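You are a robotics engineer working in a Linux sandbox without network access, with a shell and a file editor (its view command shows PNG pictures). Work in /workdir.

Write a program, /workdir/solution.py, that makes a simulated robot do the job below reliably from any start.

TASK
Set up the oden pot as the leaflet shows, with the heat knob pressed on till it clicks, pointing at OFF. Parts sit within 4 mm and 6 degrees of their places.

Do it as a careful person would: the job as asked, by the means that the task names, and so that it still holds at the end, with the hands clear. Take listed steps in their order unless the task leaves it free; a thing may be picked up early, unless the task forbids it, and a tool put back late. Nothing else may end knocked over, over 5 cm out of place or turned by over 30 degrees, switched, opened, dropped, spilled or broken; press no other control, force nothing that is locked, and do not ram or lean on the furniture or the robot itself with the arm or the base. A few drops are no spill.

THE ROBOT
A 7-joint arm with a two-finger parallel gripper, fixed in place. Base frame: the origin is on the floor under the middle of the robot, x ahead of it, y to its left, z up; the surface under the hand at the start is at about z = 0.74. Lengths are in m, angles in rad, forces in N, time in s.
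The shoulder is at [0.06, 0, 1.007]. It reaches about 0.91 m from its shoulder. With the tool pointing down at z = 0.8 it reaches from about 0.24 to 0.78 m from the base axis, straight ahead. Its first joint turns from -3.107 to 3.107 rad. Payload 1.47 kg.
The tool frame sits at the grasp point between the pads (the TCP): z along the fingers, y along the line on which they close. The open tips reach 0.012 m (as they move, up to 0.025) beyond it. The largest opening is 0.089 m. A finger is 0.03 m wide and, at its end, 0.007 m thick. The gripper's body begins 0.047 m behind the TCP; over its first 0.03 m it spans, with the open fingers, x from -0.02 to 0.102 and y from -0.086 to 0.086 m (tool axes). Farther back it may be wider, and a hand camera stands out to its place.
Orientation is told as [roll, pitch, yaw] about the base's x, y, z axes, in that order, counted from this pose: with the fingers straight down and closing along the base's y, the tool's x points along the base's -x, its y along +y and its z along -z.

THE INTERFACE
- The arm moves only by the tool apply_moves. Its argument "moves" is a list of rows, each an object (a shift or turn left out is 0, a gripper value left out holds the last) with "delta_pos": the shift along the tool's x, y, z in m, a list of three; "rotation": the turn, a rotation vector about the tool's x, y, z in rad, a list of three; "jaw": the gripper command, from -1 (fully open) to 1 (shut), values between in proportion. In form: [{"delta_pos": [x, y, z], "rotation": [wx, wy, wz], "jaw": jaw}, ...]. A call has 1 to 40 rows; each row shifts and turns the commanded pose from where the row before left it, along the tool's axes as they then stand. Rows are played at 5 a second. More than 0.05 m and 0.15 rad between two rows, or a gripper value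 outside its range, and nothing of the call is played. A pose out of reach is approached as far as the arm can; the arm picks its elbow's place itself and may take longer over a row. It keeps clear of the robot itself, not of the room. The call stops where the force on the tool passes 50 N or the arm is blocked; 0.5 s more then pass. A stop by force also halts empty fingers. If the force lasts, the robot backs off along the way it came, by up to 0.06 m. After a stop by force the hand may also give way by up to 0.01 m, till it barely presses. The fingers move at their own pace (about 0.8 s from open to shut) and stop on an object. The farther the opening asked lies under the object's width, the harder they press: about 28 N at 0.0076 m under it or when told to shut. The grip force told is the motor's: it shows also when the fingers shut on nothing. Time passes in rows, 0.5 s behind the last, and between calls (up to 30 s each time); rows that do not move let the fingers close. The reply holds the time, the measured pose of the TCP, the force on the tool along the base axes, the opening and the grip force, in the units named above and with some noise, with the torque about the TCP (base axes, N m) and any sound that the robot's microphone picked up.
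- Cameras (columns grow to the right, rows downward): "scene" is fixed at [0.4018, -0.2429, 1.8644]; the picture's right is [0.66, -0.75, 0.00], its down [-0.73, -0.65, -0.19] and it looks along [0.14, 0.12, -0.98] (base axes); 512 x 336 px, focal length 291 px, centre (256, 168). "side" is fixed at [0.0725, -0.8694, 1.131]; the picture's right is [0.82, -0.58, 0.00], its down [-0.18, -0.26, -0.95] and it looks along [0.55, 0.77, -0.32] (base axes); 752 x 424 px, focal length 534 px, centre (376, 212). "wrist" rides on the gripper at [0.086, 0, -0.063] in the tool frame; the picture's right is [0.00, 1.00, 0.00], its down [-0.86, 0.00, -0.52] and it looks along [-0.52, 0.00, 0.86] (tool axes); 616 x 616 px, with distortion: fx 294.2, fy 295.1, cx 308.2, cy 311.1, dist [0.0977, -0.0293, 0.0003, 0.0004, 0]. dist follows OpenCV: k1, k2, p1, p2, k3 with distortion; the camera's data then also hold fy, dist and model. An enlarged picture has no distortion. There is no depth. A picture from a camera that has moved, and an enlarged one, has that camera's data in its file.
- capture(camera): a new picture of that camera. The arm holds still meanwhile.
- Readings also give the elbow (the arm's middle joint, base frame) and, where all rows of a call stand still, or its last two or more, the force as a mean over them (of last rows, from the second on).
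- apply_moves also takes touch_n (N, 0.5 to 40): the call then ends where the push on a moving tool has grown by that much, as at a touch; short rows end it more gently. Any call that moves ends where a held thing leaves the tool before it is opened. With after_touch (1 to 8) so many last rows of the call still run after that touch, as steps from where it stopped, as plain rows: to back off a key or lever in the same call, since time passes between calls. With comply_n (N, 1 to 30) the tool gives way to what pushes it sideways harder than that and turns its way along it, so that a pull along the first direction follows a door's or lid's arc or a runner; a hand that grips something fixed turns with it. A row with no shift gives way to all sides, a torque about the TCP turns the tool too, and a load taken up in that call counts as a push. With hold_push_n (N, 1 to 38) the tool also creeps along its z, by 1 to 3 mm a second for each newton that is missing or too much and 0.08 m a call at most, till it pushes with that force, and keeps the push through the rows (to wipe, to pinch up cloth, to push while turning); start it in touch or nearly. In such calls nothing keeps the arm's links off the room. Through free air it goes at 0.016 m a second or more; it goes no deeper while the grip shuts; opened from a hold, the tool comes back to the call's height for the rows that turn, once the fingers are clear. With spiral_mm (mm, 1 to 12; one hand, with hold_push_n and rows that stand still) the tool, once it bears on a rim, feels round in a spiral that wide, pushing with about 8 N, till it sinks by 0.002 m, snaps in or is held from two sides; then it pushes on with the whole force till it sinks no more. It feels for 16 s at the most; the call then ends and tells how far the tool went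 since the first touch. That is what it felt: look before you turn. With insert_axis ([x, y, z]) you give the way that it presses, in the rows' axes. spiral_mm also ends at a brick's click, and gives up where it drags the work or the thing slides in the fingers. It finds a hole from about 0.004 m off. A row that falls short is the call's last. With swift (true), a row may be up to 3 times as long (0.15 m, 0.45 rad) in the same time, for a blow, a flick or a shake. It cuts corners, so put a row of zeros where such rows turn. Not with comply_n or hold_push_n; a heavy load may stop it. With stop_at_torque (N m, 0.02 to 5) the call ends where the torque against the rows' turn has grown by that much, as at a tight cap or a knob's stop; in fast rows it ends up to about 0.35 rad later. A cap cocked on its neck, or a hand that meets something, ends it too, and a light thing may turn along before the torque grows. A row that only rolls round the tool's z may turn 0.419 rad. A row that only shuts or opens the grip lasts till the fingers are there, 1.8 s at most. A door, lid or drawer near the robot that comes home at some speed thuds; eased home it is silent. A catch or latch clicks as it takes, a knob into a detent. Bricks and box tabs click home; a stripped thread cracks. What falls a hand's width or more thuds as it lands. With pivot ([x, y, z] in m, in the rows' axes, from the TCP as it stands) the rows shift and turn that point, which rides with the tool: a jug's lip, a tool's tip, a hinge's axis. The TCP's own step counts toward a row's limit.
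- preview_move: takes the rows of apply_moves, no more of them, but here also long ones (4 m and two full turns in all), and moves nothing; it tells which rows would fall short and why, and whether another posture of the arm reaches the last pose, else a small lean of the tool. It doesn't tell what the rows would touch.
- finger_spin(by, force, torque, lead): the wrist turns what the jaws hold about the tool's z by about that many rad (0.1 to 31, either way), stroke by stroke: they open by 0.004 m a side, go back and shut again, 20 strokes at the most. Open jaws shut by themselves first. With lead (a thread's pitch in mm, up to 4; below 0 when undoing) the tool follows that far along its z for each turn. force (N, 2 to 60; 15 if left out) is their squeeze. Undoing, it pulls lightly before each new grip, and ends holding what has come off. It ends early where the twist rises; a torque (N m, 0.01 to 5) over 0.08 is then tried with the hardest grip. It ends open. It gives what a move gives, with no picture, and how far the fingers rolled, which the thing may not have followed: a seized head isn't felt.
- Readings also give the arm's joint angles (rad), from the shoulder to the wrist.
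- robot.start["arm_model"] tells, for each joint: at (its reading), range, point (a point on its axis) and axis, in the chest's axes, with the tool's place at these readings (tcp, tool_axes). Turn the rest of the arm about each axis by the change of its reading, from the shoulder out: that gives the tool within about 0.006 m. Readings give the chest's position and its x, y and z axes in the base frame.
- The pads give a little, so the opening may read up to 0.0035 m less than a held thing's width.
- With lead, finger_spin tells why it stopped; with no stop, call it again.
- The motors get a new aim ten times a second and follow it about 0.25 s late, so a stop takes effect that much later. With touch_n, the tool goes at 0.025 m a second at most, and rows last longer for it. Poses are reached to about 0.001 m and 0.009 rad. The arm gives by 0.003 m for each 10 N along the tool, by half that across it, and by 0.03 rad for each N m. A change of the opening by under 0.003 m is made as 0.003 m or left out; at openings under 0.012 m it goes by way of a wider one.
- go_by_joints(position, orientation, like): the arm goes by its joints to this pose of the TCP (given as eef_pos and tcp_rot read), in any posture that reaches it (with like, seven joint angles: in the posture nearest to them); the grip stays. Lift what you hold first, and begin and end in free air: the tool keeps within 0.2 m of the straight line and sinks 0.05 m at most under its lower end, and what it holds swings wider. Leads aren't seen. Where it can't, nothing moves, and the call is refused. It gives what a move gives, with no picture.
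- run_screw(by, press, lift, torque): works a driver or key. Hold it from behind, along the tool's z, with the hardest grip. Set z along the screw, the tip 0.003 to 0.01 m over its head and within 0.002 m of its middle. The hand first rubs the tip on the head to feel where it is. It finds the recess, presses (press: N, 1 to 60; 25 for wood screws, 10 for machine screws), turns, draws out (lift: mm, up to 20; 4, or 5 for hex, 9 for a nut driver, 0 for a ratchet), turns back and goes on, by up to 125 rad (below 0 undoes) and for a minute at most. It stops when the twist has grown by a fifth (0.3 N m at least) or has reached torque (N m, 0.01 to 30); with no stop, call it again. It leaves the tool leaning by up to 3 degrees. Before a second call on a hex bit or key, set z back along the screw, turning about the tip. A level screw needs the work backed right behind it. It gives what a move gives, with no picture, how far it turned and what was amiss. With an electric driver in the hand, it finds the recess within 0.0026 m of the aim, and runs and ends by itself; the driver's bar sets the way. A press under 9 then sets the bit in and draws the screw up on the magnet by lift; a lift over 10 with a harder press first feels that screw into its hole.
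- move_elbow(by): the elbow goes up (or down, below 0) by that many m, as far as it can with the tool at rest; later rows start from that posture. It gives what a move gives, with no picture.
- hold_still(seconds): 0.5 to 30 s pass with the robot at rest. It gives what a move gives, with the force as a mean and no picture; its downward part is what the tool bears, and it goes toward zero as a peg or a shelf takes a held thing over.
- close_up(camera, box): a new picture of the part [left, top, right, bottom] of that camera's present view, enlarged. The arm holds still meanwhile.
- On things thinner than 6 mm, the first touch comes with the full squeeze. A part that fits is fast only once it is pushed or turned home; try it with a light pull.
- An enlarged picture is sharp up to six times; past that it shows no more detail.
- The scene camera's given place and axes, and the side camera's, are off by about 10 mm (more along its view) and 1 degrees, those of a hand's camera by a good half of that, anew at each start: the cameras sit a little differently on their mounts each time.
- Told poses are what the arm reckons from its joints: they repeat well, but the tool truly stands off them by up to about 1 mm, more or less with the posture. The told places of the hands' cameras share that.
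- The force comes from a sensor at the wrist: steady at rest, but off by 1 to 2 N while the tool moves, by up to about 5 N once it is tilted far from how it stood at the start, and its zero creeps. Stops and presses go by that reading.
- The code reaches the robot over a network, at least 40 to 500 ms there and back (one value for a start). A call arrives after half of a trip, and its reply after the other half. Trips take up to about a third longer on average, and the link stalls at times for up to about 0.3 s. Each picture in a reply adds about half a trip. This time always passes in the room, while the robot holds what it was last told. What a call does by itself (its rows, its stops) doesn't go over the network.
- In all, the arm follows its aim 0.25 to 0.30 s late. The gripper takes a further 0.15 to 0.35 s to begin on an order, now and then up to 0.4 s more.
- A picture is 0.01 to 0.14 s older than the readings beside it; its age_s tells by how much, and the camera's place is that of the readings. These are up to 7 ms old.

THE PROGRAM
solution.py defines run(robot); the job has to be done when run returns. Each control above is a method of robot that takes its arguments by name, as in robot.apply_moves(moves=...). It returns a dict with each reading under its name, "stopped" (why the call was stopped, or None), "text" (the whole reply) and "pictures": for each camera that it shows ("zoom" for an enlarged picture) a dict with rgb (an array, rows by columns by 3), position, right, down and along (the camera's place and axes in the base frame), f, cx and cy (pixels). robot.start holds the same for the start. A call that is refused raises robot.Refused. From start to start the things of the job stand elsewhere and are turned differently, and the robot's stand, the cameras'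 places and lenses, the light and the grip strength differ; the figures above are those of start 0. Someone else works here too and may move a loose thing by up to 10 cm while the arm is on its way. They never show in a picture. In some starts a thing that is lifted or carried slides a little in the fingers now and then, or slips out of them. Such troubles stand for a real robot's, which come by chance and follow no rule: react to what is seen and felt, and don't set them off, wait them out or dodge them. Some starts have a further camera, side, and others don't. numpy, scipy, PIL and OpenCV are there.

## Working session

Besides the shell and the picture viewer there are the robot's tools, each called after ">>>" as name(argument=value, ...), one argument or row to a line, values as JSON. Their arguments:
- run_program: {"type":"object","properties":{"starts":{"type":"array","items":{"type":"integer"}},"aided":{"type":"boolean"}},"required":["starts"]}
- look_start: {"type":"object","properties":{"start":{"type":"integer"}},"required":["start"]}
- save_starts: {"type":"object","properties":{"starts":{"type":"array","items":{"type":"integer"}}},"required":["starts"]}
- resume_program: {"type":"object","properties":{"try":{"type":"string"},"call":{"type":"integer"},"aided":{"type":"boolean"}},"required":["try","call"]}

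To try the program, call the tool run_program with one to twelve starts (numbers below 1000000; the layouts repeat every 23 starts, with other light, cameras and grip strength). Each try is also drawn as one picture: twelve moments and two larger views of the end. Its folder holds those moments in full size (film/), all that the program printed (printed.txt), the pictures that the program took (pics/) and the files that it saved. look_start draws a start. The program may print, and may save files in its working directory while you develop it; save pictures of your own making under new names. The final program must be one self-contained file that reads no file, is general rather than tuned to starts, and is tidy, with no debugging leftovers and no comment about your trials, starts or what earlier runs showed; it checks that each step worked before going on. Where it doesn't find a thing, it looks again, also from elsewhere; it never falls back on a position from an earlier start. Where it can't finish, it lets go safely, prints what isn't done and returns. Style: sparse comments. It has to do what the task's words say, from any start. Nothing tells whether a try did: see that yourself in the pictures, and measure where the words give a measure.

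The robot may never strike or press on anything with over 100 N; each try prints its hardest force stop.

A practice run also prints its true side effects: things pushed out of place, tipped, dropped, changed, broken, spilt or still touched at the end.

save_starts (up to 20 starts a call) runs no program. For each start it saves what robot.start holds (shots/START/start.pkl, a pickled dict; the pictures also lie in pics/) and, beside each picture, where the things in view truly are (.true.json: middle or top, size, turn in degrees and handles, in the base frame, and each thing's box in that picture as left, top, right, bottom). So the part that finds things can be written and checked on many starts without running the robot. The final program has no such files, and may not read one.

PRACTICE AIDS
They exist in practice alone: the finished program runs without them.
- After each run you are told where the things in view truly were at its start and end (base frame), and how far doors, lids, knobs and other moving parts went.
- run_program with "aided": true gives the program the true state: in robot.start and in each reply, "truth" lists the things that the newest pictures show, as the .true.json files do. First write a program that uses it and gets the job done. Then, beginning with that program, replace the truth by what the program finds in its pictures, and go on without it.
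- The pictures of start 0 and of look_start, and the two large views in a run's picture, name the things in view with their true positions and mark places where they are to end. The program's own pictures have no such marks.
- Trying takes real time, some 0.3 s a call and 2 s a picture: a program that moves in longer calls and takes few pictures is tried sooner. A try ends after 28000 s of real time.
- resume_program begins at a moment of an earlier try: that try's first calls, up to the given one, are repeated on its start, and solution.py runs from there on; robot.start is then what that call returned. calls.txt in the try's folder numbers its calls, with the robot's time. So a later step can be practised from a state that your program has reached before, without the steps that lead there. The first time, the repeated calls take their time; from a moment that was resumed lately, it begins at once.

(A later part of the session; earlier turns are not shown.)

```bash
cd /workdir/dev; sed -n 450,900p src/g_job.py
```

```text
            thing.pose = level
            if self.in_place(thing):
                return True
        self.follow_pot(self.study(thing)[::2])
        return self.in_place(thing)

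    def review(self, views, newest=None):
        """Reopens the step of a part that has been pushed from its place, unless another part keeps it there."""
        for part, cover in ((self.pan, self.dividers[0]), (self.basket, self.plain), (self.pierced, self.warmer),
                            (self.plain, None), (self.warmer, None), (self.mustard, None)):
            covered = cover is not None and (cover is newest or cover.placed)
            if part.placed and not covered and self.in_sight(part, views):
                latest = newest is None and not any(later.placed for later in self.parts[self.parts.index(part) + 1:])
                part.placed = self.refit(part, views) > 0.3 and self.in_place(part, 0.0024 if latest or part is self.pierced else 0.0033)
                note('REOPENED' * (not part.placed), part, None)

    def perches(self, kind):
        """Poses in which a divider lies across a corner of the pan, with an edge free to be taken by its faces."""
        poses = []
        for x, y, twist, shift, roll, end in product((1, -1), (1, -1), (0, 0.3, -0.3), (15, -15), (1, -1), (0, PI)):
            corner = self.pan.pose @ upright(0.11 * x, 0.08 * y, 0.0715, np.arctan2(y, x))
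            middle = corner @ upright(-0.032, shift * MM, 0, PI / 2 + twist + end)
            poses.append(middle @ inverse(kind.middle) @ kind.rolled(roll * PI / 2))
        return poses

    def free_spots(self, thing):
        """Bare spots on the table within easy reach and well away from the part whose turn it is, the nearest first."""
        room, due = (thing.kind.height / 2 if thing.kind is WARMER else thing.kind.radius) + 0.03, self.pending()[0]
        relief = Relief(self.around(thing), room)
        spots = [from_polar([radius, azimuth, TABLE, 0, 0, 0])[:3, 3]
                 for radius in np.arange(0.36, 0.66, 0.03) for azimuth in np.arange(-1.2, 1.2, 0.06)]
        spots = [spot for spot in spots if relief.gap(spot[None]) > -0.001 and self.inset(spot) > room]
        if due is not thing and due.pose is not None:
            spots = [spot for spot in spots if np.linalg.norm(spot - due.pose[:3, 3]) > room + 0.17]
        return sorted(spots, key=lambda spot: np.linalg.norm(spot - thing.pose[:3, 3]))

    def free_places(self, thing, planner, lying=False):
        """Where a grasp could stand or lay a thing, so that it is easier to take from there."""
        kind, spots = thing.kind, self.free_spots(thing)
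        poses = [upright(*spot, yaw) for spot in spots[:15] + spots[15::4] for yaw in np.arange(16) * PI / 8]
        options = np.array(poses + (self.perches(kind) if kind in (LONG, SHORT) else [])).reshape(-1, 4, 4)
        goals, verdicts = variants(kind, self.place_of(thing)), {}

        def easy(number, place):
            if number not in verdicts:
                onward = poses[number // 16 * 16:][:16] if lying else goals
                limit = 2.3 if lying else 4.5 if number >= len(poses) else 1.0
                verdicts[number] = planner.transfer(Thing(kind, place), lambda _: onward, lying, limit)[0]
            return verdicts[number]

        def places(grasp):
            candidates = options
            if lying:
                # Laid down by a quarter turn about the closing line, with its top along x.
                line = grasp.hold[1, :3] * np.sign(np.cross(grasp.hold[1, :3], UP) @ -grasp.hold[2, :3])
                R = np.array([UP, -line, np.cross(UP, -line)])
                candidates = options @ frame((0, 0, grasp.grip.width * MM / 2), R) @ inverse(kind.middle)
            tools = candidates @ inverse(grasp.hold)
            costs = 4 * np.linalg.norm(tools[:, :3, 3] - grasp.tool[:3, 3], axis=1) - (tools[:, :3, :3] * grasp.tool[:3, :3]).sum((1, 2)) / 4
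            for number in np.argsort(costs):
                if verdicts.get(number, True) and planner.strain(tools[number], grasp.grip) is not None and easy(number, candidates[number]):
                    return [candidates[number]]
            return []
        return places

    # ---- handling

    def planner(self, thing, patience=10000):
        return Planner(self.arm, self.around(thing) + self.fences, 0 if thing.cramped else 0.002, patience)

    def plan(self, thing, patience=10000):
        """A grasp, the place that it brings the thing to, and whether that is the thing's own."""
        planner, kind = self.planner(thing, patience), thing.kind
        if not kind.round or tilt_of(thing.pose) < 0.2:
            goals = variants(kind, self.place_of(thing))
            grasp, place = planner.transfer(thing, lambda _: goals)
            if grasp:
                return grasp, place, True
        grasp, place = planner.transfer(thing, self.free_places(thing, planner), rough=True)
        if grasp is None and tilt_of(thing.pose) > 0.2 and kind in (KNOB, BASKET, WARMER, MUSTARD):
            grasp, place = planner.transfer(thing, self.free_places(thing, planner, lying=True), rough=True)
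        return grasp, place, False

    def plan_push(self, thing):
        """A push that brings a thing to where it can be taken, or nearer to there; None if there is no room for one."""
        pose, spots = thing.pose, np.array(self.free_spots(thing)).reshape(-1, 3)
        pushes = self.planner(thing).pushes(thing)
        pushes.sort(key=lambda push: np.linalg.norm(spots - (pose @ thing.kind.middle)[:3, 3] - push.shift, axis=1).min(initial=1)
                    + 0.4 * np.linalg.norm(push.shift))
        for push in pushes[:12]:
            thing.pose = shifted(pose, *push.shift)
            grasp, thing.pose = self.plan(thing, 2500)[0], pose
            if grasp:
                return push
        return pushes[0] if pushes else None

    def set_aside(self, part):
        """Takes a part out of the way before its turn; tells whether that could be done."""
        self.study(part)
        planner = self.planner(part)
        grasp, place = planner.transfer(part, self.free_places(part, planner), rough=True)
        note('aside %s' % (grasp and place[:3, 3]), part, None)
        if grasp:
            self.pick(part, grasp)
            self.put_aside(part, place)
            part.doubt()
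        return grasp is not None

    def make_room(self, thing):
        """Sets a neighbour aside or pushes the thing, so that the hand can get at it. Tells whether it did either."""
        def distance(part):
            return np.linalg.norm(apply(thing.pose, thing.kind.skin)[:, :2] - part.pose[:2, 3], axis=1).min() - part.kind.radius

        near = [part for part in self.around(thing, *self.dividers) if part in self.pending() and distance(part) < part.kind.height + 0.02]
        near.sort(key=lambda part: distance(part) - part.kind.height)
        for part in near:
            pose, part.pose = part.pose, None
            grasp, part.pose = self.plan(thing, 2500)[0], pose
            if grasp and self.set_aside(part):
                return True
        return self.push(thing) or any(map(self.set_aside, near))

    def push(self, thing):
        """Slides a thing along with the shut fingertips; tells whether there was room for that."""
        arm, push = self.arm, self.plan_push(thing)
        if push is None:
            return False
        note('push %s from %s %s' % (push.shift, to_polar(push.first), push.drag), thing, None)
        thing.past_pushes.append(push)
        arm.set_opening(0)
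        self.travel(arm.within_reach(shifted(push.first, z=0.06)))
        arm.line(shifted(push.first, z=0.02))
        arm.line(shifted(push.first, z=-0.004), pace=0.004, touch_n=4)
        if arm.pose[2, 3] < push.first[2, 3] + (0.012 if push.drag else 0.004):
            arm.settle(shifted(arm.aim, z=0.0003))
            arm.line(shifted(arm.aim, *(push.last - push.first)[:3, 3]), pace=0.005, **{'hold_push_n': 4} if push.drag else {'touch_n': 10})
            arm.aim = frame(arm.pose[:3, 3], arm.aim[:3, :3])
            thing.pose = shifted(thing.pose, *(push.shift + (arm.aim - push.last)[:3, 3] * [1, 1, 0]))
            arm.line(shifted(arm.aim, *0.005 * (UP if push.drag else -unit(push.shift))))
        thing.failed_holds.clear()
        self.withdraw()
        return True

    def confirm(self, thing, grasp):
        """A last look before the fingers go down. Gives the tool pose for the thing as it now stands."""
        views, others, kind = [self.capture()], self.around(thing), thing.kind
        freedom = (upright(*grasp.tool[:3, 3]), np.array([0.0015, 0.0015, 0.0003, 0.003, 0.003, 0.02]))
        pose, quality = fit(kind, thing.pose, views, others, freedom)
        note('confirm', thing, Match(0, quality, pose))
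        if quality < 0.72 and tilt_of(pose) < 0.01:
            rival = match(kind, scatter(kind, thing.pose, 0.104, 0.008), views, others, self.shade, count=12)
            note('rival', thing, rival)
            if rival.quality > quality + 0.1 and np.linalg.norm(rival.pose[:3, 3] - pose[:3, 3]) > 0.002:
                thing.pose = rival.pose
                raise Trouble('it has been moved')
        if quality < 0.3:
            raise Trouble('it is no longer there')
        tool, thing.pose = pose @ inverse(thing.pose) @ grasp.tool, pose
        return frame(tool[:3, 3], about_z(wrap(yaw_of(tool @ inverse(grasp.tool))) * bool(kind.period)) @ grasp.tool[:3, :3])

    def take(self, thing, grasp):
        """Closes the fingers on a thing."""
        arm, grip, tool, way = self.arm, grasp.grip, grasp.tool, way_out(grasp.tool)
        arm.set_opening(grip.opening * MM)
        top = apply(thing.pose, thing.kind.skin)[:, 2].max()
        tips = apply(tool, np.vstack([solid.corners for solid in finger_solids(arm.width)]))[:, 2].min()
        above = arm.within_reach(shifted(tool, *(way * (top - tips + 0.025 if way is UP else 0.05))))
        try:
            self.travel(above)
        except Trouble:
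            thing.failed_holds.append(grasp.hold)
            raise
        if tilt_of(thing.pose) < 0.2:
            tool = self.confirm(thing, grasp)
            above = shifted(above, *(tool - grasp.tool)[:3, 3])
            arm.line(above)
        blocked = arm.line(shifted(tool, *(0.002 * way)), pace=0.01, touch_n=5)
        if not blocked and grip.side % PI:
            # A flat plate is taken with the fingertips just over what it lies on.
            arm.line(shifted(tool, z=-0.006), pace=0.004, touch_n=5)
            tool = frame(arm.pose[:3, 3] + UP * (tip_reach(grip.width * MM) - tip_reach(arm.width) + 0.0005), tool[:3, :3])
        if not blocked:
            arm.settle(tool)
            if abs(arm.set_opening(0) - grip.width * MM) < max(0.002, 0.1 * grip.width * MM):
                self.held, self.grasp, self.span = thing, grasp._replace(sag=0.035 * (thing is self.pan)), arm.width
                thing.searches = 0
                return
        thing.failed_holds.append(grasp.hold)
        arm.set_opening(grip.opening * MM)
        arm.line(above, pace=0.015)
        if len(thing.failed_holds) % 4 == 0:
            thing.lose()
        raise Trouble('the fingers met something on the way' if blocked else 'the fingers did not close on it as they should')

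    def pick(self, thing, grasp):
        self.take(thing, grasp)
        way = way_out(grasp.tool) if abs(grasp.tool[2, 1]) < 0.5 else UP
        self.expect(self.arm.line(shifted(self.arm.aim, *(0.015 * way)), pace=0.006))

    def check_hold(self, view):
        """Measures how the thing lies in the fingers, where that can be told."""
        thing, tool, hold = self.held, view.tool, self.grasp.hold
        if thing is self.pan:
            # Once it has slid, the pan's weight pries the fingers apart; their opening tells how far it leans.
            lean = np.sign(hold[1, 3]) * 117 * (view.width - 0.003) * (view.width > 0.0035)
            pivot = frame((0, 0, 0.018))
            hold = pivot @ frame(R=turn([lean - np.arctan2(hold[1, 2], -hold[2, 2]), 0, 0])) @ inverse(pivot) @ hold
            note('lean %.1f' % np.degrees(lean), thing, Match(0, 0, tool @ hold))
        elif thing.kind not in HUNG:
            freedom, before = (tool @ PAD, np.array([0.002, 0.0005, 0.004, 0.004, 0.05, 0.01])), tool @ hold
            fits = [(*fit(thing.kind, shifted(before, z=-drop), [view], [], freedom, before, (0.003, 0.002, 0.0012, 0.0008, 0.0005)), drop)
                    for drop in (0, 0.003, 0.006, 0.01, 0.014)]
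            pose, quality, _ = max(fits, key=lambda found: found[1] - 3 * found[2])
            note('hold', thing, Match(0, quality, pose))
            if quality > 0.45:
                hold = inverse(tool) @ pose
        thing.pose, self.grasp = tool @ hold, self.grasp._replace(hold=hold)

    def over(self, thing, place):
        """The tool pose that holds a thing just clear above a place."""
        lift = 0.022 + self.grasp.sag - Relief(self.around(thing), 0.01).gap(apply(place, thing.kind.skin))
        return shifted(place @ inverse(self.grasp.hold), z=lift)

    def put(self, thing, place):
        """Sets the held thing in its own place; tells whether it went in."""
        for _ in range(1 if thing in self.dividers else 2):
            self.travel(self.over(thing, place))
            view = self.capture()
            self.check_hold(view)
            # The pan may hide all of the heater.
            if not self.follow_pot([view]) and thing is not self.pan:
                self.find_pot()
                self.travel(self.over(thing, self.nearest_place(thing, place)))
            place = self.nearest_place(thing, place)
            self.expect(self.arm.settle(self.over(thing, place)))
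            if self.seat(thing, place):
                self.let_go()
                return True
        self.grasp, self.recheck = self.grasp._replace(sag=thing.kind.radius / 2), True
        return False

    def put_aside(self, thing, place):
        self.travel(self.over(thing, place))
        self.check_hold(self.capture())
        self.expect(self.arm.settle(self.over(thing, place)))
        self.lower(place @ inverse(self.grasp.hold), self.arm.feel())
        self.let_go()

    def lower(self, tool, rest, pace=0.008):
        """Lowers the held thing until something bears it.
        Tells how far the tool then is above a pose, and where on its foot the thing is borne."""
        arm, spot = self.arm, np.zeros(3)
        for _ in range(8):
            stopped = arm.line(shifted(tool, z=-0.004), pace=pace, touch_n=3)
            self.expect(None)
            height = arm.pose[2, 3] - tool[2, 3]
            if not stopped or height < 0.0025:
                break
            self.expect(arm.line(shifted(arm.aim, z=-0.0015)))
            force, torque = arm.feel() - rest
            note('lower h %.1f f %s' % (height / MM, force), self.held, None)
            if force[2] > 1.5:
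                lever = (np.cross(UP, torque) + (self.held.pose - arm.pose)[2, 3] * force) / force[2]
                spot = apply(inverse(self.held.pose), arm.pose[:3, 3] + lever)
                self.expect(arm.line(shifted(arm.aim, z=0.001)))
                break
        note('lowered h %.1f spot %s' % (height / MM, spot / MM), self.held, None)
        return height, spot

    def seat(self, thing, place):
        """Lowers the held thing into a place. Where it catches on an edge, it feels for the way in."""
        arm, kind, tool, rest = self.arm, thing.kind, place @ inverse(self.grasp.hold), self.arm.feel()
        slack, size = 0.021 if kind in HUNG else 0.0035, np.maximum(kind.skin[:, :2].max(0), 0.05)
        rim = {LONG: 0.058, SHORT: 0.058, PAN: 0, PIERCED: 0, PLAIN: 0}.get(kind, np.inf)
        steps, spirals, last_way, last_height = 0, 0, np.zeros(3), 0
        while True:
            height, spot = self.lower(tool, rest, 0.0025 if steps else 0.008)
            if height < slack:
                return True
            axis = np.argmax(abs(spot[:2]) / size)
            way = -np.sign(spot[axis]) * place[:3, axis]
            onward = way @ last_way > -0.5 or height < last_height - 0.002
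            if height > rim and abs(spot[axis]) > (0.45 if rim else 0.2) * size[axis] and onward and steps < 10:
                # One side rests on something; pressing would turn the thing in the fingers, or drag what is under it.
                steps, tool, last_way, last_height = steps + 1, shifted(tool, *(0.0012 * way)), way, height
                lift = 0.004 if kind in HUNG else 0.002
                self.expect(arm.line(shifted(arm.aim, z=lift)) or arm.line(shifted(tool, z=height + lift)))
            elif spirals < 3 and thing is not self.pan:
                spirals += 1
                wedged = thing in self.dividers and height < rim
                arm.play([arm.aim] * 5, hold_push_n=14 if wedged else 6, spiral_mm=4, insert_axis=(-arm.aim[2, :3]).tolist())
                note('spiral %s %s' % ((arm.pose[:3, 3] - tool[:3, 3]) / MM, (arm.reply['stopped'] or '')[17:50]), thing, None)
                self.expect(None)
                arm.aim, tool = frame(arm.pose[:3, 3], tool[:3, :3]), shifted(tool, *(arm.pose - tool)[:2, 3])
                self.expect(arm.line(shifted(arm.aim, z=0.001)))
            else:
                return False

    def let_go(self):
        arm = self.arm
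        arm.set_opening(max(self.grasp.grip.opening * MM, arm.width))
        self.held = None
        if way_out(arm.aim) is not UP:
            arm.line(shifted(arm.aim, *(0.05 * way_out(arm.aim))), pace=0.012)
        self.withdraw()

    def withdraw(self):
        arm = self.arm
        gap = Relief(self.around(), 0.01).gap(apply(arm.aim, self.hand_points()))
        arm.line(arm.within_reach(shifted(arm.aim, z=max(0.0, 0.012 - gap))), pace=0.015)

    def true_up(self, thing):
        """Takes a part again where it sits, and moves it by what it is still off; a divider takes the pan along.
        Tells whether it is in its place."""
        guide, limit = (self.pan, 0.0017) if thing in self.dividers else (thing, 0.0009 if thing is self.pan else 0.0013)
        shift, play = np.zeros(2), 0.001 * (guide is not thing)
        for _ in range(3):
            before, shift = shift, (self.place_of(guide) - guide.pose)[:2, 3] * (thing is not self.knob)
            twist = -yaw_of(self.misfit(guide))
            if np.hypot(np.linalg.norm(shift), twist * max(guide.kind.radius / 2, 0.04)) < limit:
                break
            grasp = self.planner(thing).transfer(thing, lambda _: [self.nearest_place(thing, thing.pose)])[0]
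            if grasp is None:
                break
            note('true up %s %.1f' % (shift / MM, np.degrees(twist)), thing, None)
            self.take(thing, grasp)
            axis, play = frame(guide.pose[:3, 3]), play + 0.0006 * (np.linalg.norm(shift - before) < 0.0005)
            goal = shifted(axis, *(shift + play * unit(shift))) @ frame(R=about_z(twist)) @ inverse(axis) @ self.arm.aim
            self.arm.line(goal, pace=0.001, **{'stop_at_torque': 0.3} if thing is self.knob else {})
            self.expect(None)
            self.let_go()
            if not self.sits(thing):
                return False
        return True

    def free_hand(self):
        """Sets down what the hand holds, and lifts the hand clear."""
        try:
            if self.held:
                for place in self.free_places(self.held, self.planner(self.held))(self.grasp):
                    self.put_aside(self.held, place)
        except (Trouble, self.robot.Refused) as trouble:
            print(f'setting down: {trouble}')
        try:
            if self.held:
                self.lower(shifted(self.arm.aim, z=TABLE - self.arm.aim[2, 3]), self.arm.feel())
                self.let_go()
            self.withdraw()
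        except (Trouble, self.robot.Refused) as trouble:
            print(f'letting go: {trouble}')

    # ---- the knob

    def press_knob(self):
        """Presses the knob home with the shut fingertips, until it clicks."""
        arm = self.arm
        top = apply(self.place_of(self.knob), [0, 0, 0.0195])
        arm.set_opening(0)
        T = frame(top + [0, 0, tip_reach(0)], from_polar(to_polar(arm.aim) * [1, 1, 1, 0, 0, 1])[:3, :3])
        self.travel(shifted(T, z=0.02))
        rest, push = arm.feel()[0], np.zeros(3)
        arm.line(shifted(T, z=-0.004), pace=0.005, touch_n=4)
        while not self.clicked() and push[2] < 46 and arm.aim[2, 3] > T[2, 3] - 0.025:
            step = np.r_[np.clip(push[:2] * 1e-4, -0.002, 0.002), -np.clip((47 - push[2]) * 2.5e-4, 0.0007, 0.004)]
            if arm.play([shifted(arm.aim, *step)] * 3):
                break
            push = np.array(arm.reply['force']) - rest
            note('press %s %s' % (push, (arm.pose[:3, 3] - T[:3, 3]) / MM), self.knob, None)
        arm.line(shifted(T, z=0.03), pace=0.008)

    def clicked(self):
        return any(word in sound for sound in self.arm.sounds for word in ('snap', 'click'))

    def fasten_knob(self):
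        """Turns the knob to OFF while it is still loose, and presses it on. Tells whether it is fast."""
        for _ in range(2):
            if not self.clicked() and self.true_up(self.knob) and abs(yaw_of(self.misfit(self.knob))) < 0.06:
                self.press_knob()
                if not self.sits(self.knob):
                    return False
        return self.clicked() and self.in_place(self.knob)

    # ---- the steps

    def advance(self, thing):
        """Brings a part one step nearer to its place; tells whether it is there."""
        self.study(thing)
        if not self.in_place(thing):
            if self.recheck:
                # What fell or caught may have shifted the parts that were already in.
                self.recheck = False
                self.inspect()
                if thing is not self.pending()[0]:
                    return False
            grasp, place, final = self.plan(thing)
            if self.make_room(thing) if grasp is None else len(thing.failed_holds) > 2 and self.push(thing):
                return False
            if grasp is None:
                thing.lose()
                thing.tries, thing.cramped = thing.tries + 4, True
                raise Trouble('the hand cannot get at it')
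            note('%s %s %s -> %s' % ('final' if final else 'fetch', np.array(grasp.grip, float), to_polar(grasp.tool), to_polar(place @ inverse(grasp.hold))), thing, None)
            self.pick(thing, grasp)
            self.arm.sounds.clear()
            if not final:
                self.put_aside(thing, place)
                return False
            if not self.put(thing, place):
                raise Trouble('it does not go in')
            if not self.sits(thing):
                return False
        return self.fasten_knob() if thing is self.knob else thing is self.mustard or self.true_up(thing)

    def set_up(self):
        self.survey()
        while self.pending():
            thing = self.pending()[0]
            thing.tries += 1
            if thing.tries > 20:
                raise Stuck(f'the {thing.kind.name} would not go into its place')
            try:
                thing.placed = self.advance(thing)
            except (Trouble, self.robot.Refused) as trouble:
                print(f'{thing.kind.name}, to be tried again: {trouble}')
                note(f'TROUBLE {trouble}', thing, None)
                self.free_hand()

    def pending(self):
        return [part for part in self.parts if not part.placed]


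def run(robot):
    job = Job(robot)
    try:
        job.set_up()
    except Exception as reason:
        print(f'not done ({reason}):', ', '.join(part.kind.name for part in job.pending()))
        note('CRASH ' * (not isinstance(reason, (Trouble, Stuck))) + traceback.format_exc()[-900:], job.heater, None)
        job.free_hand()
    note('end', job.heater, job.capture() and None)
```

```bash
cd /workdir/dev; cat src/e_plan.py; cat src/b_kinds.py
```

```text
# ---------------------------------------------------------------- planning

class Relief:
    """The height of everything on the table, swollen by a margin."""
    CELL, ORIGIN, SHAPE = 0.002, np.array([-0.3, -1.0]), (1000, 750)

    def __init__(self, things, margin, floor=TABLE):
        self.heights = np.full(self.SHAPE, floor, np.float32)
        for pose, solid in [(thing.pose, solid) for thing in things for solid in thing.kind.solids]:
            corners, mask = apply(pose, solid.corners), np.zeros(self.SHAPE, np.uint8)
            cv2.fillConvexPoly(mask, cv2.convexHull(np.round((corners[:, :2] - self.ORIGIN) / self.CELL).astype(np.int32)), 1)
            left, top, width, height = cv2.boundingRect(mask)
            window = np.s_[top:top + height, left:left + width]
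            y, x = np.mgrid[window] * self.CELL + self.ORIGIN[::-1, None, None]
            roof = np.full(x.shape, corners[:, 2].max())
            for a, b, c, d in solid.planes @ inverse(pose):
                if c > 0.3:
                    roof = np.minimum(roof, -(a * x + b * y + d) / c)
            self.heights[window] = np.maximum(self.heights[window], roof * mask[window])
        size = 2 * int(round(margin / self.CELL)) + 1
        self.heights = cv2.dilate(self.heights, cv2.getStructuringElement(cv2.MORPH_ELLIPSE, (size, size)))

    def under(self, points):
        cells = np.clip(np.round((points[..., :2] - self.ORIGIN) / self.CELL).astype(int), 0, np.array(self.SHAPE[::-1]) - 1)
        return self.heights[cells[..., 1], cells[..., 0]]

    def gap(self, points):
        """The least height of the points over what lies under them."""
        return (points[..., 2] - self.under(points)).min(-1)


# hold: the thing's pose in the tool's frame; sag: how much lower than that it may hang.
Grasp = namedtuple('Grasp', 'cost grip tool hold sag', defaults=(0.0,))
Push = namedtuple('Push', 'shift first last drag')
SHUT = Grip(0, 0, None, 0, 0, 0)
SHUT_HAND = np.vstack([PALM] + [solid.skin(0.005) for solid in finger_solids(0)])


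def grasp_in(grip, heading, tilt, roll):
    """The tool's pose in the frame of a grip; a tilt raises the camera's side."""
    flat, sign = about_z(heading), np.copysign(0.015, tilt)
    R = flat @ turn([roll, 0, 0]) @ turn([0, -tilt, 0]) @ DOWN
    depth = grip.width / 125 * np.sin(tilt) ** 2 - np.cos(tilt) ** 2
    corner = np.array([grip.x, grip.y, grip.floor]) * MM + flat @ [sign * depth, 0.012 * roll, 0]
    return frame(corner + R @ [sign, 0, -tip_reach(grip.width * MM)], R)


def grasps(thing, rough):
    """Ways to take a thing, the most natural first."""
    kind, pose, found = thing.kind, thing.pose, []
    fallen, rolls = tilt_of(pose) > 0.2, [0.0]
    if kind in (LONG, SHORT) and tilt_of(pose) < 0.1:
        pose, rolls = upright(*pose[:3, 3], yaw_of(pose)), [0.0, 0.035, -0.035, 0.07, -0.07]
    for grip in kind.grips:
        base = pose @ kind.rolled(grip.side)
        pinch = grip.side % PI > 0
        if (grip.rough and not rough) or base[2, 2] < (0.93 if pinch else -0.5):
            continue
        tilts = np.arange(5) / 10 if not rough else [0.0] if pinch else np.arange(-16, 17) / 10 if fallen else np.arange(11) / 10
        if grip.across is not None:
            headings = grip.across + np.array([PI, -PI]) / 2
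        elif tilt_of(base) > 0.2:
            headings = np.arctan2(base[2, 1], base[2, 0]) + np.add.outer([0, PI], np.arange(-3, 4) * 0.12).ravel()
        else:
            headings = to_polar(base @ frame(R=DOWN))[1] - yaw_of(base) + np.arange(24) * PI / 12
        skews = np.linspace(-grip.slack, grip.slack, 7) if grip.slack else [0.0]
        pivot = frame(np.array([grip.x, grip.y, 0]) * MM)
        for heading, tilt, roll, skew in product(headings, tilts, rolls, skews):
            tool = base @ pivot @ frame(R=about_z(skew)) @ inverse(pivot) @ grasp_in(grip, heading, tilt, roll)
            hold = inverse(kind.rolled(grip.side) @ grasp_in(grip, heading, tilt, 0.0))
            x, y, z = apply(hold, kind.skin).T
            if tool[2, 2] > 0.05 or np.any((z < -0.043) & (x > -0.05) & (x < 0.11) & (abs(y) < 0.09)):
                continue
            swing = abs(to_polar(tool)[5])
            cost = abs(tilt) + np.arccos(-tool[2, 2].clip(-1, 1)) + 5 * abs(roll) + abs(skew) + abs(grip.x) / 60
            cost += abs(tool[2, 1]) * kind.round
            if swing < 2.7 and not any(np.allclose(hold, failed) for failed in thing.failed_holds):
                found.append(Grasp(cost + 0.03 * swing ** 3 + grip.rough, grip, tool, hold))
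    return sorted(found, key=lambda grasp: grasp.cost)


def way_out(tool):
    """The direction in which open fingers leave what is between them."""
    slope = tool[2, 1]
    return UP if abs(slope) < 0.09 else unit(UP - slope * tool[:3, 1]) if abs(slope) < 0.5 else -tool[:3, 2]


class Planner:
    """Checks hand poses against the things round one thing; patience bounds the work spent on that."""

    def __init__(self, arm, others, margin, patience):
        self.arm, self.fingers, self.patience = arm, {}, patience
        self.tight, self.roomy = Relief(others, margin), Relief(others, 0.01)

    def strain(self, tool, grip):
        """What it costs to have the hand at a pose, opening and closing; None where it cannot be there."""
        if grip not in self.fingers:
            self.fingers[grip] = np.vstack([solid.skin(0.005) for width in (grip.width, grip.opening)
                                            for solid in finger_solids(width * MM)])
        way = way_out(tool)
        path = [tool] if way is UP else [shifted(tool, *(way * back)) for back in (0, 0.017, 0.034, 0.05)]
        for T in path:
            if T[2, 2] > 0.05 or self.roomy.gap(apply(T, PALM)) < 0.005 or self.tight.gap(apply(T, self.fingers[grip])) < 0.001:
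                return None
        self.patience -= 1
        joints = self.arm.solve(tool) if self.patience > 0 else None
        if joints is None or self.arm.solve(shifted(path[-1], z=0.015)) is None:
            return None
        if self.roomy.gap(self.arm.link_points(joints)) < 0.005:
            return None
        return 0.03 * abs(joints[6]) ** 3 + 4 * max(joints[3] - 2.7, 0) + 0.3 * (self.roomy.gap(apply(tool, self.fingers[grip])) < 0.001)

    def transfer(self, thing, places, rough=False, limit=np.inf):
        """The best grasp and the place among those given that it can bring the thing to; limit bounds the taking's cost."""
        best, self.patience = (np.inf, None, None), self.patience - (30 if rough else 1)
        for grasp in grasps(thing, rough) if self.patience > 0 else []:
            if grasp.cost >= min(best[0], limit) or self.patience <= 0:
                break
            pick = self.strain(grasp.tool, grasp.grip)
            if pick is None or grasp.cost + pick >= limit:
                continue
            for place in places(grasp):
                put = self.strain(place @ inverse(grasp.hold), grasp.grip)
                if put is not None and grasp.cost + pick + put < best[0]:
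                    best = (grasp.cost + pick + put, grasp, place)
        return best[1:]

    def pushes(self, thing):
        """Ways to slide a thing along without meeting another."""
        skin = apply(inverse(thing.kind.middle), thing.kind.skin)
        points = apply(thing.pose @ thing.kind.middle, skin * np.maximum(1 - 0.005 / skin.max(0), 0))
        outline = Relief([thing], 0.006, floor=0)
        axis = thing.pose[:3, 2 if thing.kind.round else 0]
        least, found = min(self.tight.gap(points), 0) - 0.002, []
        plate = thing.kind in (LONG, SHORT) and abs(thing.pose[2, 1]) > 0.8
        for angle, length in product(np.arctan2(axis[1], axis[0]) + np.arange(8) * PI / 4, (0.02, 0.04, 0.07, 0.11)):
            way, aside = about_z(angle).T[:2]
            if self.tight.gap(points + along(0 * way, length * way, 0.004)[:, None]).min() > least:
                flats, middle, shift = [about_z(angle + twist) for twist in np.arange(4) * PI / 2], points.mean(0), length * way
                drags = (self.drag(middle + ahead * axis * np.sign(axis @ way), shift, turn(lean * aside) @ flat @ DOWN)
                         for lean, ahead, flat in product((0, 0.3, 0.6), (0, 0.03, 0.055), flats) if plate)
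                shoves = (self.shove(thing, outline, middle + offset * aside, shift, flat) for offset, flat in product((0, 0.01, -0.01), flats))
                found += islice((push for push in chain(drags, shoves) if push and not repeats(push, thing.past_pushes)), 1)
        return found

    def drag(self, spot, shift, R):
        """The fingertips bear on a plate and draw it along."""
        first = frame(spot - R[:, 2] * tip_reach(0), R)
        first = shifted(first, z=spot[2] + 0.0015 - apply(first, SHUT_HAND)[:, 2].min())
        if all(self.strain(shifted(first, *step), SHUT) is not None for step in along(0 * shift, shift, 0.02)):
            return Push(shift, first, shifted(first, *shift), True)
        return None

    def shove(self, thing, outline, spot, shift, flat):
        """The fingertips push from behind, as low as they can, along a line through a spot."""
        way = unit(shift)
        for lean in np.arange(0, 1.1, 0.2):
            R = from_polar(to_polar(frame(spot, flat @ DOWN)) - [0, 0, 0, 0, lean, 0])[:3, :3]
            first = frame(spot - R[:, 2] * tip_reach(0), R)
            first = shifted(first, z=TABLE - apply(first, SHUT_HAND)[:, 2].min())
            while outline.gap(apply(first, SHUT_HAND)) < 0:
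                first = shifted(first, *(-0.003 * way))
            steps = along(0 * way, shift + 0.016 * way, 0.004)
            first = shifted(first, z=0.0012 - self.tight.gap(apply(first, SHUT_HAND) + steps[:, None]).min())
            for step in steps[:5]:
                if thing.contains(apply(first, SHUT_HAND) + step, 0.001).any():
                    last = shifted(first, *(step + shift))
                    if all(self.strain(T, SHUT) is not None for T in (first, last)):
                        return Push(shift, first, last, False)
                    break
        return None


def repeats(push, past):
    return sum(unit(push.shift) @ unit(old.shift) > 0.9 and np.linalg.norm((push.first - old.first)[:3, 3]) < 0.015 for old in past) > 1


def variants(kind, pose):
    """The poses that count as the same for a thing of this kind."""
    return [pose @ frame(R=about_z(a)) for a in np.arange(0, 2 * PI - 0.01, kind.period or PI / 6)]


# ---------------------------------------------------------------- the things (mm, from the middle of their foot)

# across: the closing line's angle, None on round things; floor: lowest height for the fingertips;
# slack: how far the closing line may be off, so that the thing turns into line; rough: a cost, on grips that
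# only serve to set it down elsewhere; side: the roll about x after which this is a grip from above.
Grip = namedtuple('Grip', 'x y across floor width opening slack rough side', defaults=(0.0, 0.0, 0.0))


# Bounds on warmth, greenness and brightness, counted from the table's colour.
COLOURS = {'table': ((-1, -1, -9), (0.1, 1, 9)), 'grey': ((0.22, -0.04, -9), (0.52, 0.04, 9)),
           'white': ((0.22, -0.04, 0.15), (0.52, 0.04, 9)), 'dark': ((0.2, -0.04, -9), (0.5, 0.06, -0.15)),
           'wood': ((0.58, 0.025, -9), (1.2, 0.16, 9)), 'brown': ((0.55, -0.2, -9), (1.3, -0.02, 0.3)),
           'cool': ((-1, -1, -9), (0.5, 1, 9)), 'warm': ((0.35, -0.03, -9), (1.2, 0.16, 9)),
           'copper': ((1.0, -1, -9), (9, 0.02, -0.1)), 'yellow': ((0.4, 0.05, -9), (1.5, 1, 9))}


class Kind:
    """period: the turn after which it looks the same; sides: the quarter turns by which it can topple."""

    def __init__(self, name, solids, edges, paint, period, grips=(), details=(), sides=0):
        self.name, self.solids, self.period, self.grips, self.sides = name, solids, period, grips, sides
        self.round = any(grip.across is None for grip in grips)
        self.edges = np.vstack([*edges, *details])
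        self.sketch = np.random.default_rng(0).permutation(np.vstack(edges))[:200]
        self.paint = np.vstack([np.zeros((0, 13))] + list(paint.values()))
        self.tints = np.array([list(COLOURS).index(colour) for colour, spots in paint.items() for _ in spots], int)
        self.skin = np.vstack([solid.skin(0.012) for solid in solids])
        self.height = self.skin[:, 2].max()
        self.radius = np.linalg.norm(self.skin[:, :2], axis=1).max()
        self.middle = frame((0, 0, self.height / 2))

    def rolled(self, angle):
        """A turn about the line through its middle along x."""
        return self.middle @ frame(R=turn([angle, 0, 0])) @ inverse(self.middle)


def divider(name, half, slots, mouth, spots):
    """The slots run from the middle height to the edge at the height of the mouth."""
    edges, holes = [posts(half, 1.5, 0, 56), brim(-half, half, -1.5, 1.5, 56 - mouth, up=np.sign(28 - mouth))], []
    for left, right in zip([-half] + [x + 4.3 for x in slots], [x - 4.3 for x in slots] + [half]):
        edges.append(brim(left, right, -1.5, 1.5, mouth, up=np.sign(mouth - 28)))
    for side, x, end in product((1, -1), slots, (1, -1)):
        edges.append(stroke((x + 2.2 * end, 1.5 * side, 28), (x + 2.2 * end, 1.5 * side, 5 + 0.82 * mouth), (0, side, 0), (0, side, 0), 3))
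    for side, column, z in product((1, -1), range(-8, 9), (32.1, 43.4)):
        x = 12.05 * column
        if abs(x) < half - 8 and min(abs(x - slot) for slot in slots) > 6:
            holes += [np.r_[(x + 2 * i) * MM, 1.5 * side * MM, (z + 2 * j) * MM, j, 0, i, 0, side, 0, 0, side, 0, 0]
                      for i, j in ((1, 0), (-1, 0), (0, 1), (0, -1))]
    grips = [Grip(x, 0, PI / 2, 30, 3, 15) for x in spots]
    grips += [Grip(x, 0, PI / 2, floor, 3, 15, 0, floor / 20 - 1, side)
              for x, floor, side in product((0, 42, -42, half - 24, 24 - half, half - 10, 10 - half), (30, 41, 49), (0, PI))]
    grips += [Grip(x, 0, PI / 2, 27.7, 56, 68, 0, 2, side) for x, side in product((0, 20, -20, 45, -45), (PI / 2, -PI / 2))]
    return Kind(name, [box(-half, half, -1.5, 1.5, 0, 56)], edges, {}, PI, grips, details=holes, sides=2)


def lid(name, period, pierced):
    grips = [Grip(x, 0, PI / 2, 17, 12, 35) for x in (0, 15, -15)]
    grips += [Grip(x, 0, PI / 2, 17, 12, 70, 0.9, 0.5) for x in (0, 25, -25)]
    edges = [brim(-55, 55, -83, 83, 14), brim(-55, 55, -83, 83, 5.3, up=-1), brim(-45.5, 45.5, -5.5, 5.5, 35.5)]
    board, middle = dots(product((-49, 20, 49), (-76, -40, 0, 40, 76)), 12), dots(ring(9 / MM, 0, -16.3 / MM, 39.3 / MM, 5)[:, :2], 10)
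    if pierced:
        edges.append(circle(27, 14, x=-16.3, y=39.3, count=60))
    paint = {'wood': board, 'cool': middle} if pierced else {'wood': np.vstack([board, middle, middle * np.r_[-1, -1, np.ones(11)]])}
    return Kind(name, [box(-55, 55, -83, 83, 5.3, 14), box(-46, 46, -6, 6, 14, 36), box(-45, 45, -70, 70, 0, 5.3)],
                edges, paint, period, grips)


HEATER = Kind('oden heater',
              [box(-156, 156, -95, 95, 0, 24), box(-156, 156, -95, -83, 0, 70), box(-156, 156, 83, 95, 0, 70),
               box(-156, -144, -95, 95, 0, 70), box(82, 156, -95, 95, 0, 70), drum(3, 3, 70, 82, 119, -45),
               drum(25, 25, 70, 80, 119, 42)],
              [outline(oblong(84.2, 154.2, -80, -10, 70.3) / MM, UP, 3), circle(66, 24.7, x=-31, count=80), circle(19.8, 24.7, x=-31),
               brim(-155, 155, -94.4, 94.4, 70, spacing=8), circle(25, 80, x=119, y=42)],
              {'brown': dots([*product((-150, -75, 0, 75, 150), (-89, 89)), (-150, -30), (-150, 30), (95, 3), (145, 3)], 70),
               'white': dots(product((100, 138), (-64, -45, -26)), 70), 'grey': circle(42, 24.7, x=-31, count=8)}, 2 * PI)
STAND = Kind('divider stand', [box(-65, 65, -50, 50, 0, 24)],
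             [brim(-65, 65, -50, 50, 0, up=-1), posts(65, 50, 0, 24)]
             + [brim(-65, 65, *ends, 24, spacing=8) for ends in ((-50, -38.3), (-33.7, -2.3), (2.3, 33.7), (38.3, 50))],
             {'wood': dots(product((-56, -20, 20, 56), (-44, -18, 18, 44)), 22)}, PI)
LEAFLET = Kind('leaflet', [Solid(oblong(0, 193, -210, 210, 0), oblong(136, 142, -210, 210, 265))],
               [outline([(138, 210, 265), (0, 210, 1), (0, -210, 1), (138, -210, 265)], (-0.87, 0, 0.5), 10)],
               {'white': outline([(135, 204, 260), (3, 204, 6), (3, -204, 6), (135, -204, 260)], (-0.87, 0, 0.5), 40)}, 2 * PI)
KNOB = Kind('heat knob', [drum(17, 15.6, 0, 19.2)],
            [circle(15.6, 19.2, (1, 0.3)), circle(17, 0, (1, 0), (0, -1)), flank(17, 17, 0, 11, 3), circle(4, 0, (0, -1), (0, -1), count=16),
             outline([(4.25, 13.2, 20), (4.25, -4, 20), (0, -16.8, 20), (-4.25, -4, 20), (-4.25, 13.2, 20)], UP, 1.5)],
            {'dark': dots(product((-10, 10), (-6, 0, 6)), 15), 'white': stroke((0, -10, 20), (0, 14, 20), UP, UP, 7)},
            2 * PI, [Grip(0, 0, None, 4, 34, 55), Grip(0, 0, None, 3, 34, 55, 0, 0.5, PI)], sides=2)
PAN = Kind('inner pan', tray(110, 80, 2.8, 3.5, 70),
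           [brim(-110, 110, -80, 80, 70), brim(-107.2, 107.2, -77.2, 77.2, 70, out=-1), posts(110, 80, 0, 70, 8),
            brim(-110, 110, -80, 80, 0, up=-1, spacing=12), brim(-107.2, 107.2, -77.2, 77.2, 3.5, up=0, out=-1, spacing=12)],
           {'grey': dots(product((-100, -35, 35, 100), (-70, 0, 70)), 66)}, PI, [Grip(0, y, PI / 2, 48, 3, 25) for y in (78.6, -78.6)])
LONG = divider('long divider', 106, (-36.2, 36.2), 56, (0, 20, -20, 45, -45))
SHORT = divider('short divider', 76, (0,), 0, (28, -28, 42, -42))
SLOTS = ((LONG, 36), (SHORT, 0), (SHORT, -36))
RACK = Kind('loaded stand', STAND.solids + [box(-kind.radius / MM, kind.radius / MM, y - 1.5, y + 1.5, 10, 66) for kind, y in SLOTS],
            [brim(-kind.radius / MM, kind.radius / MM, y + 2.5, y + 5.5, 66) for kind, y in SLOTS] + [STAND.edges[::3]],
            {'warm': dots(product((-45, 0, 45), (-44, -18, 18)), 24)}, 2 * PI)
BASKET = Kind('tofu basket', tray(28, 28, 2, 3, 33) + [box(-25.3, 25.3, -2, 2, 0, 57)],
              [brim(-28, 28, -28, 28, 33, spacing=3), brim(-25.3, 25.3, -2, 2, 57, spacing=3), brim(-27, 27, -27, 27, 0, up=-1),
               posts(27, 27, 0, 32), posts(25.3, 2, 35, 57)],
              {'copper': np.vstack([dots(product((-20, 20), repeat=2), z) for z in (6, 25)] + [dots([(-18, 0), (0, 0), (18, 0)], 48)])}, PI,
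              [Grip(0, 0, PI / 2, 36, 4, 22), Grip(0, 0, PI / 2, 40, 4, 14), Grip(0, 0, PI / 2, 36, 4, 45, 0.6, 0.5),
               *[Grip(0, 0, across, floor, 56, 84, 0.3, 0.5, side) for across in (0, PI / 2) for floor, side in ((8, 0), (32, PI))]],
              sides=2)
PIERCED = lid('pierced lid', 2 * PI, True)
PLAIN = lid('plain lid', PI, False)
WARMER = Kind('sake warmer', [drum(24.7, 24.7, 0, 125)],
              [circle(24.5, 125, (1, 0)), circle(21.5, 125), circle(24.9, 118, (1, 0), (1, 0)), circle(24.9, 100, (1, 0), (1, 0)),
               circle(24.5, 0, (1, 0), (0, -1)), flank(24.5, 24.5, 0, 125, 8)],
              {'yellow': circle(24.9, 109, (1, 0), (1, 0), count=16), 'dark': circle(12, 125, count=6)}, 0,
              [Grip(0, 0, None, 101, 49, 68), Grip(0, 0, None, 50, 49, 68, 0, 0.05)], sides=1)
MUSTARD = Kind('mustard pot', [drum(19, 23.2, 0, 14), drum(23.2, 23.2, 14, 40), drum(21, 18, 40, 46), drum(5, 6, 46, 55)],
               [circle(6, 55, (1, 0), count=16), circle(18.1, 45.9, (1, 1)), circle(20.7, 42.3, (1, 1), (1, 1)),
                circle(23.2, 40, (1, 0), (1, 1)), circle(19, 0, (1, 0), (0, -1)), flank(23.2, 23.2, 16, 40)],
               {'yellow': circle(23.2, 26, (1, 0), (1, 0), count=16), 'brown': circle(12, 46, count=8)}, 0,
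               [Grip(0, 0, None, 15, 46, 66)], sides=1)

FENCE = Kind('room beside the table', [box(0, 300, -600, 600, 0, 500)], [posts(1, 1, 0, 1)], {}, PI)


def joined(things):
    """The first thing with the others in it, as one kind that shows what is seen from above."""
    places = [inverse(things[0].pose) @ thing.pose for thing in things]
    solids = [Solid(apply(T, solid.first), apply(T, solid.second)) for T, thing in zip(places, things) for solid in thing.kind.solids]

    def from_above(rows, T):
        rows = np.c_[apply(T, rows[:, :3]), (rows[:, 3:12].reshape(-1, 3) @ T[:3, :3].T).reshape(-1, 9), rows[:, 12]]
        return rows[~np.any([solid.hides(UP, rows[:, :3], -0.001) for solid in solids], axis=0)]

    kind = things[0].kind
    paint = {list(COLOURS)[tint]: from_above(kind.paint[kind.tints == tint], places[0]) for tint in set(kind.tints)}
    return Kind(kind.name, solids, [from_above(thing.kind.edges, T) for T, thing in zip(places, things)], paint, kind.period)


class Thing:
    """pose is None while it is not known; last is where it was last known to be; sure: it needs no closer look."""

    def __init__(self, kind, pose=None):
        self.kind, self.pose, self.last, self.sure, self.placed = kind, pose, None, False, False
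        self.tries, self.searches, self.cramped, self.failed_holds, self.past_pushes = 0, 0, False, [], []

    def contains(self, points, margin):
        """Which points lie in it; a margin above zero swells it."""
        local = apply(inverse(self.pose), points)
        return np.any([(local @ solid.planes[:, :3].T + solid.planes[:, 3] < margin).all(1) for solid in self.kind.solids], axis=0)

    def doubt(self):
        if self.sure or self.last is None:
            self.last = self.pose
        self.sure = False

    def lose(self):
        self.doubt()
        self.pose, self.placed = None, False
```

```bash
cd /workdir; ls runs | tail -12; cut -c1-200 runs/042*/dev.txt | grep -v "^ " | grep -n "final\|fetch\|TROUBLE\|unwind\|aside\|push\|lowered\|spiral" | head -90; cat runs/042*/printed.txt | head -40
```

```text
039_start297
039_start298
039_start299
039_start300
040_start301
040_start302
040_start303
040_start304
040_start305
040_start306
041_start304
042_start301
6:41/13 sake warmer: aside [ 0.55 -0.29  0.74]
7:45/13 oden heater: unwind [ 0.82  0.27 -1.14  1.3   0.25  1.72 -0.17]
10:61/15 sake warmer: lowered h 0.7 spot [0. 0. 0.]
14:79/23 long divider: fetch [45.    0.    1.57 27.7  56.   68.    0.    2.   -1.57] [ 0.59 -0.1   0.78  0.13  0.31 -0.39] -> [ 0.29 -0.6   0.86  0.   -0.   -0.38]
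15:95/24 long divider: lowered h -1.3 spot [0. 0. 0.]
18:110/30 long divider: final [45.    0.    1.57 30.    3.   15.    0.    0.    0.  ] [ 0.28 -0.69  0.84  1.38 -0.74 -0.49] -> [ 0.32 -0.09  0.82  0.18 -0.08  1.17]
19:122/30 oden heater: unwind [ 0.64  0.31 -1.26  1.31  0.3   1.72 -0.21]
25:139/31 long divider: lowered h 57.6 spot [109.31  -7.87  -0.64]
26:140/31 long divider: spiral [-0.42 -2.43 44.66]  it sank and bears again, or is h
28:145/31 long divider: lowered h 44.6 spot [55.31  7.58 -2.32]
29:146/31 long divider: spiral [ 0.8  -2.5  43.66] 
31:151/31 long divider: lowered h 43.7 spot [60.29 -4.07 -2.34]
32:152/31 long divider: spiral [-2.4   1.7  42.96] 
34:157/31 long divider: lowered h 43.2 spot [20.78 23.25 -0.97]
36:157/31 long divider: TROUBLE it does not go in
37:162/31 oden heater: unwind [ 1.77 -0.43 -1.71  1.3  -0.43  1.76  0.29]
38:setting down: the arm could not unwind
47:187/31 long divider: lowered h 150.8 spot [0. 0. 0.]
48:194/31 oden heater: unwind [ 1.94 -0.43 -1.71  1.29 -0.43  1.77  0.28]
52:223/40 oden heater: unwind [ 0.76  0.27 -1.1   1.3   0.24  1.72 -0.17]
60:241/48 long divider: push [-0.01 -0.04  0.  ] from [ 0.46 -0.42  0.82  0.29  0.06 -2.95] True
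63:263/54 long divider: fetch [-96.     0.     1.57  49.     3.    15.     0.     1.45   0.  ] [ 0.39 -0.66  0.81  0.6  -1.09 -1.18] -> [ 0.18 -0.03  0.84 -1.57  0.02  3.13]
64:276/54 oden heater: unwind [-0.35  0.15  0.03  1.31 -0.01  1.7   0.  ]
65:285/55 long divider: lowered h 0.1 spot [0. 0. 0.]
68:303/61 long divider: final [45.    0.    1.57 30.    3.   15.    0.    0.    0.  ] [ 0.25 -0.75  0.84  1.05 -1.17 -0.84] -> [ 0.32 -0.07  0.82 -0.   -0.    1.14]
69:309/61 oden heater: unwind [ 1.73 -0.48 -1.63  1.29 -0.5   1.79  0.34]
70:319/61 oden heater: unwind [-2.13 -0.16  0.22  3.07  1.25  1.58 -1.36]
71:long divider, to be tried again: the arm could not unwind
72:319/61 long divider: TROUBLE the arm could not unwind
73:326/62 long divider: lowered h -0.2 spot [0. 0. 0.]
76:342/68 long divider: final [45.    0.    1.57 30.    3.   15.    0.    0.    0.  ] [ 0.25 -0.76  0.84  1.06 -1.16 -0.83] -> [ 0.32 -0.07  0.82 -0.   -0.    1.14]
77:353/68 oden heater: unwind [-2.02 -0.15  0.1   3.06  1.23  1.56 -1.36]
78:long divider, to be tried again: the arm could not unwind
79:353/68 long divider: TROUBLE the arm could not unwind
80:360/69 long divider: lowered h -0.0 spot [0. 0. 0.]
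83:376/75 long divider: final [45.    0.    1.57 30.    3.   15.    0.    0.    0.  ] [ 0.25 -0.75  0.84  1.06 -1.16 -0.83] -> [ 0.32 -0.07  0.82 -0.   -0.    1.14]
84:386/75 oden heater: unwind [-2.05 -0.17  0.16  3.06  1.25  1.57 -1.34]
85:long divider, to be tried again: the arm could not unwind
86:386/75 long divider: TROUBLE the arm could not unwind
87:393/76 long divider: lowered h -0.1 spot [0. 0. 0.]
90:410/82 long divider: final [45.    0.    1.57 30.    3.   15.    0.    0.    0.  ] [ 0.25 -0.75  0.84  1.06 -1.16 -0.83] -> [ 0.32 -0.07  0.82 -0.   -0.    1.14]
91:421/82 oden heater: unwind [-2.09 -0.18  0.18  3.07  1.24  1.58 -1.35]
92:long divider, to be tried again: the arm could not unwind
93:421/82 long divider: TROUBLE the arm could not unwind
94:428/83 long divider: lowered h -0.3 spot [0. 0. 0.]
97:444/89 long divider: final [45.    0.    1.57 30.    3.   15.    0.    0.    0.  ] [ 0.25 -0.75  0.84  1.05 -1.17 -0.84] -> [ 0.32 -0.07  0.82 -0.   -0.    1.14]
98:455/89 oden heater: unwind [-2.12 -0.2   0.22  3.07  1.25  1.59 -1.33]
99:long divider, to be tried again: the arm could not unwind
100:455/89 long divider: TROUBLE the arm could not unwind
101:462/90 long divider: lowered h -0.2 spot [0. 0. 0.]
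104:478/96 long divider: final [45.    0.    1.57 30.    3.   15.    0.    0.    0.  ] [ 0.25 -0.75  0.84  1.05 -1.17 -0.84] -> [ 0.32 -0.07  0.82 -0.   -0.    1.14]
105:488/96 oden heater: unwind [-2.15 -0.17  0.25  3.07  1.25  1.58 -1.36]
106:long divider, to be tried again: the arm could not unwind
107:488/96 long divider: TROUBLE the arm could not unwind
108:495/97 long divider: lowered h -0.1 spot [0. 0. 0.]
111:511/103 long divider: final [45.    0.    1.57 30.    3.   15.    0.    0.    0.  ] [ 0.25 -0.75  0.84  1.05 -1.16 -0.84] -> [ 0.32 -0.07  0.82 -0.   -0.    1.14]
112:521/103 oden heater: unwind [-2.1  -0.18  0.2   3.07  1.25  1.58 -1.35]
113:long divider, to be tried again: the arm could not unwind
114:521/103 long divider: TROUBLE the arm could not unwind
115:529/104 long divider: lowered h -0.0 spot [0. 0. 0.]
118:545/110 long divider: final [45.    0.    1.57 30.    3.   15.    0.    0.    0.  ] [ 0.25 -0.75  0.84  1.05 -1.17 -0.84] -> [ 0.32 -0.07  0.82 -0.   -0.    1.14]
119:555/110 oden heater: unwind [-2.09 -0.16  0.19  3.06  1.24  1.58 -1.36]
120:long divider, to be tried again: the arm could not unwind
121:555/110 long divider: TROUBLE the arm could not unwind
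122:562/111 long divider: lowered h -0.2 spot [0. 0. 0.]
125:580/117 long divider: final [45.    0.    1.57 30.    3.   15.    0.    0.    0.  ] [ 0.25 -0.75  0.84  1.05 -1.17 -0.84] -> [ 0.32 -0.07  0.82 -0.   -0.    1.14]
126:591/117 oden heater: unwind [-2.14 -0.18  0.23  3.07  1.25  1.59 -1.35]
127:long divider, to be tried again: the arm could not unwind
128:591/117 long divider: TROUBLE the arm could not unwind
129:598/118 long divider: lowered h 0.2 spot [0. 0. 0.]
132:614/124 long divider: final [45.    0.    1.57 30.    3.   15.    0.    0.    0.  ] [ 0.25 -0.75  0.84  1.05 -1.17 -0.84] -> [ 0.32 -0.07  0.82 -0.   -0.    1.14]
133:624/124 oden heater: unwind [-2.17 -0.15  0.26  3.07  1.25  1.58 -1.38]
134:long divider, to be tried again: the arm could not unwind
135:624/124 long divider: TROUBLE the arm could not unwind
136:631/125 long divider: lowered h -0.1 spot [0. 0. 0.]
139:648/131 long divider: final [45.    0.    1.57 30.    3.   15.    0.    0.    0.  ] [ 0.25 -0.75  0.84  1.05 -1.17 -0.84] -> [ 0.32 -0.07  0.82 -0.   -0.    1.14]
140:658/131 oden heater: unwind [-2.09 -0.17  0.18  3.07  1.25  1.57 -1.35]
141:long divider, to be tried again: the arm could not unwind
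142:658/131 long divider: TROUBLE the arm could not unwind
143:665/132 long divider: lowered h -0.0 spot [0. 0. 0.]
146:682/138 long divider: final [45.    0.    1.57 30.    3.   15.    0.    0.    0.  ] [ 0.25 -0.75  0.84  1.05 -1.17 -0.84] -> [ 0.32 -0.07  0.82 -0.   -0.    1.14]
147:694/138 oden heater: unwind [-2.11 -0.17  0.21  3.07  1.25  1.58 -1.36]
148:long divider, to be tried again: the arm could not unwind
149:694/138 long divider: TROUBLE the arm could not unwind
150:701/139 long divider: lowered h -0.1 spot [0. 0. 0.]
153:718/145 long divider: final [45.    0.    1.57 30.    3.   15.    0.    0.    0.  ] [ 0.25 -0.75  0.84  1.06 -1.16 -0.83] -> [ 0.32 -0.07  0.82 -0.   -0.    1.14]
154:728/145 oden heater: unwind [-2.04 -0.17  0.13  3.07  1.24  1.57 -1.35]
155:long divider, to be tried again: the arm could not unwind
156:728/145 long divider: TROUBLE the arm could not unwind
157:735/146 long divider: lowered h 0.1 spot [0. 0. 0.]
real 1302 cpu 120 calls 809 MB 349; 157/31 long divider: TROUBLE it does not go in; 319/61 long divider: TROUBLE the arm could not unwind; 353/68 long divider: TROUBLE the arm could not unwind; 386/75 long divider: TROUBLE the arm could not unwind; 421/82 long divider: TROUBLE the arm could not unwind; 455/89 long divider: TROUBLE the arm could not unwind; 488/96 long divider: TROUBLE the arm could not unwind; 521/103 long divider: TROUBLE the arm could not unwind
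```

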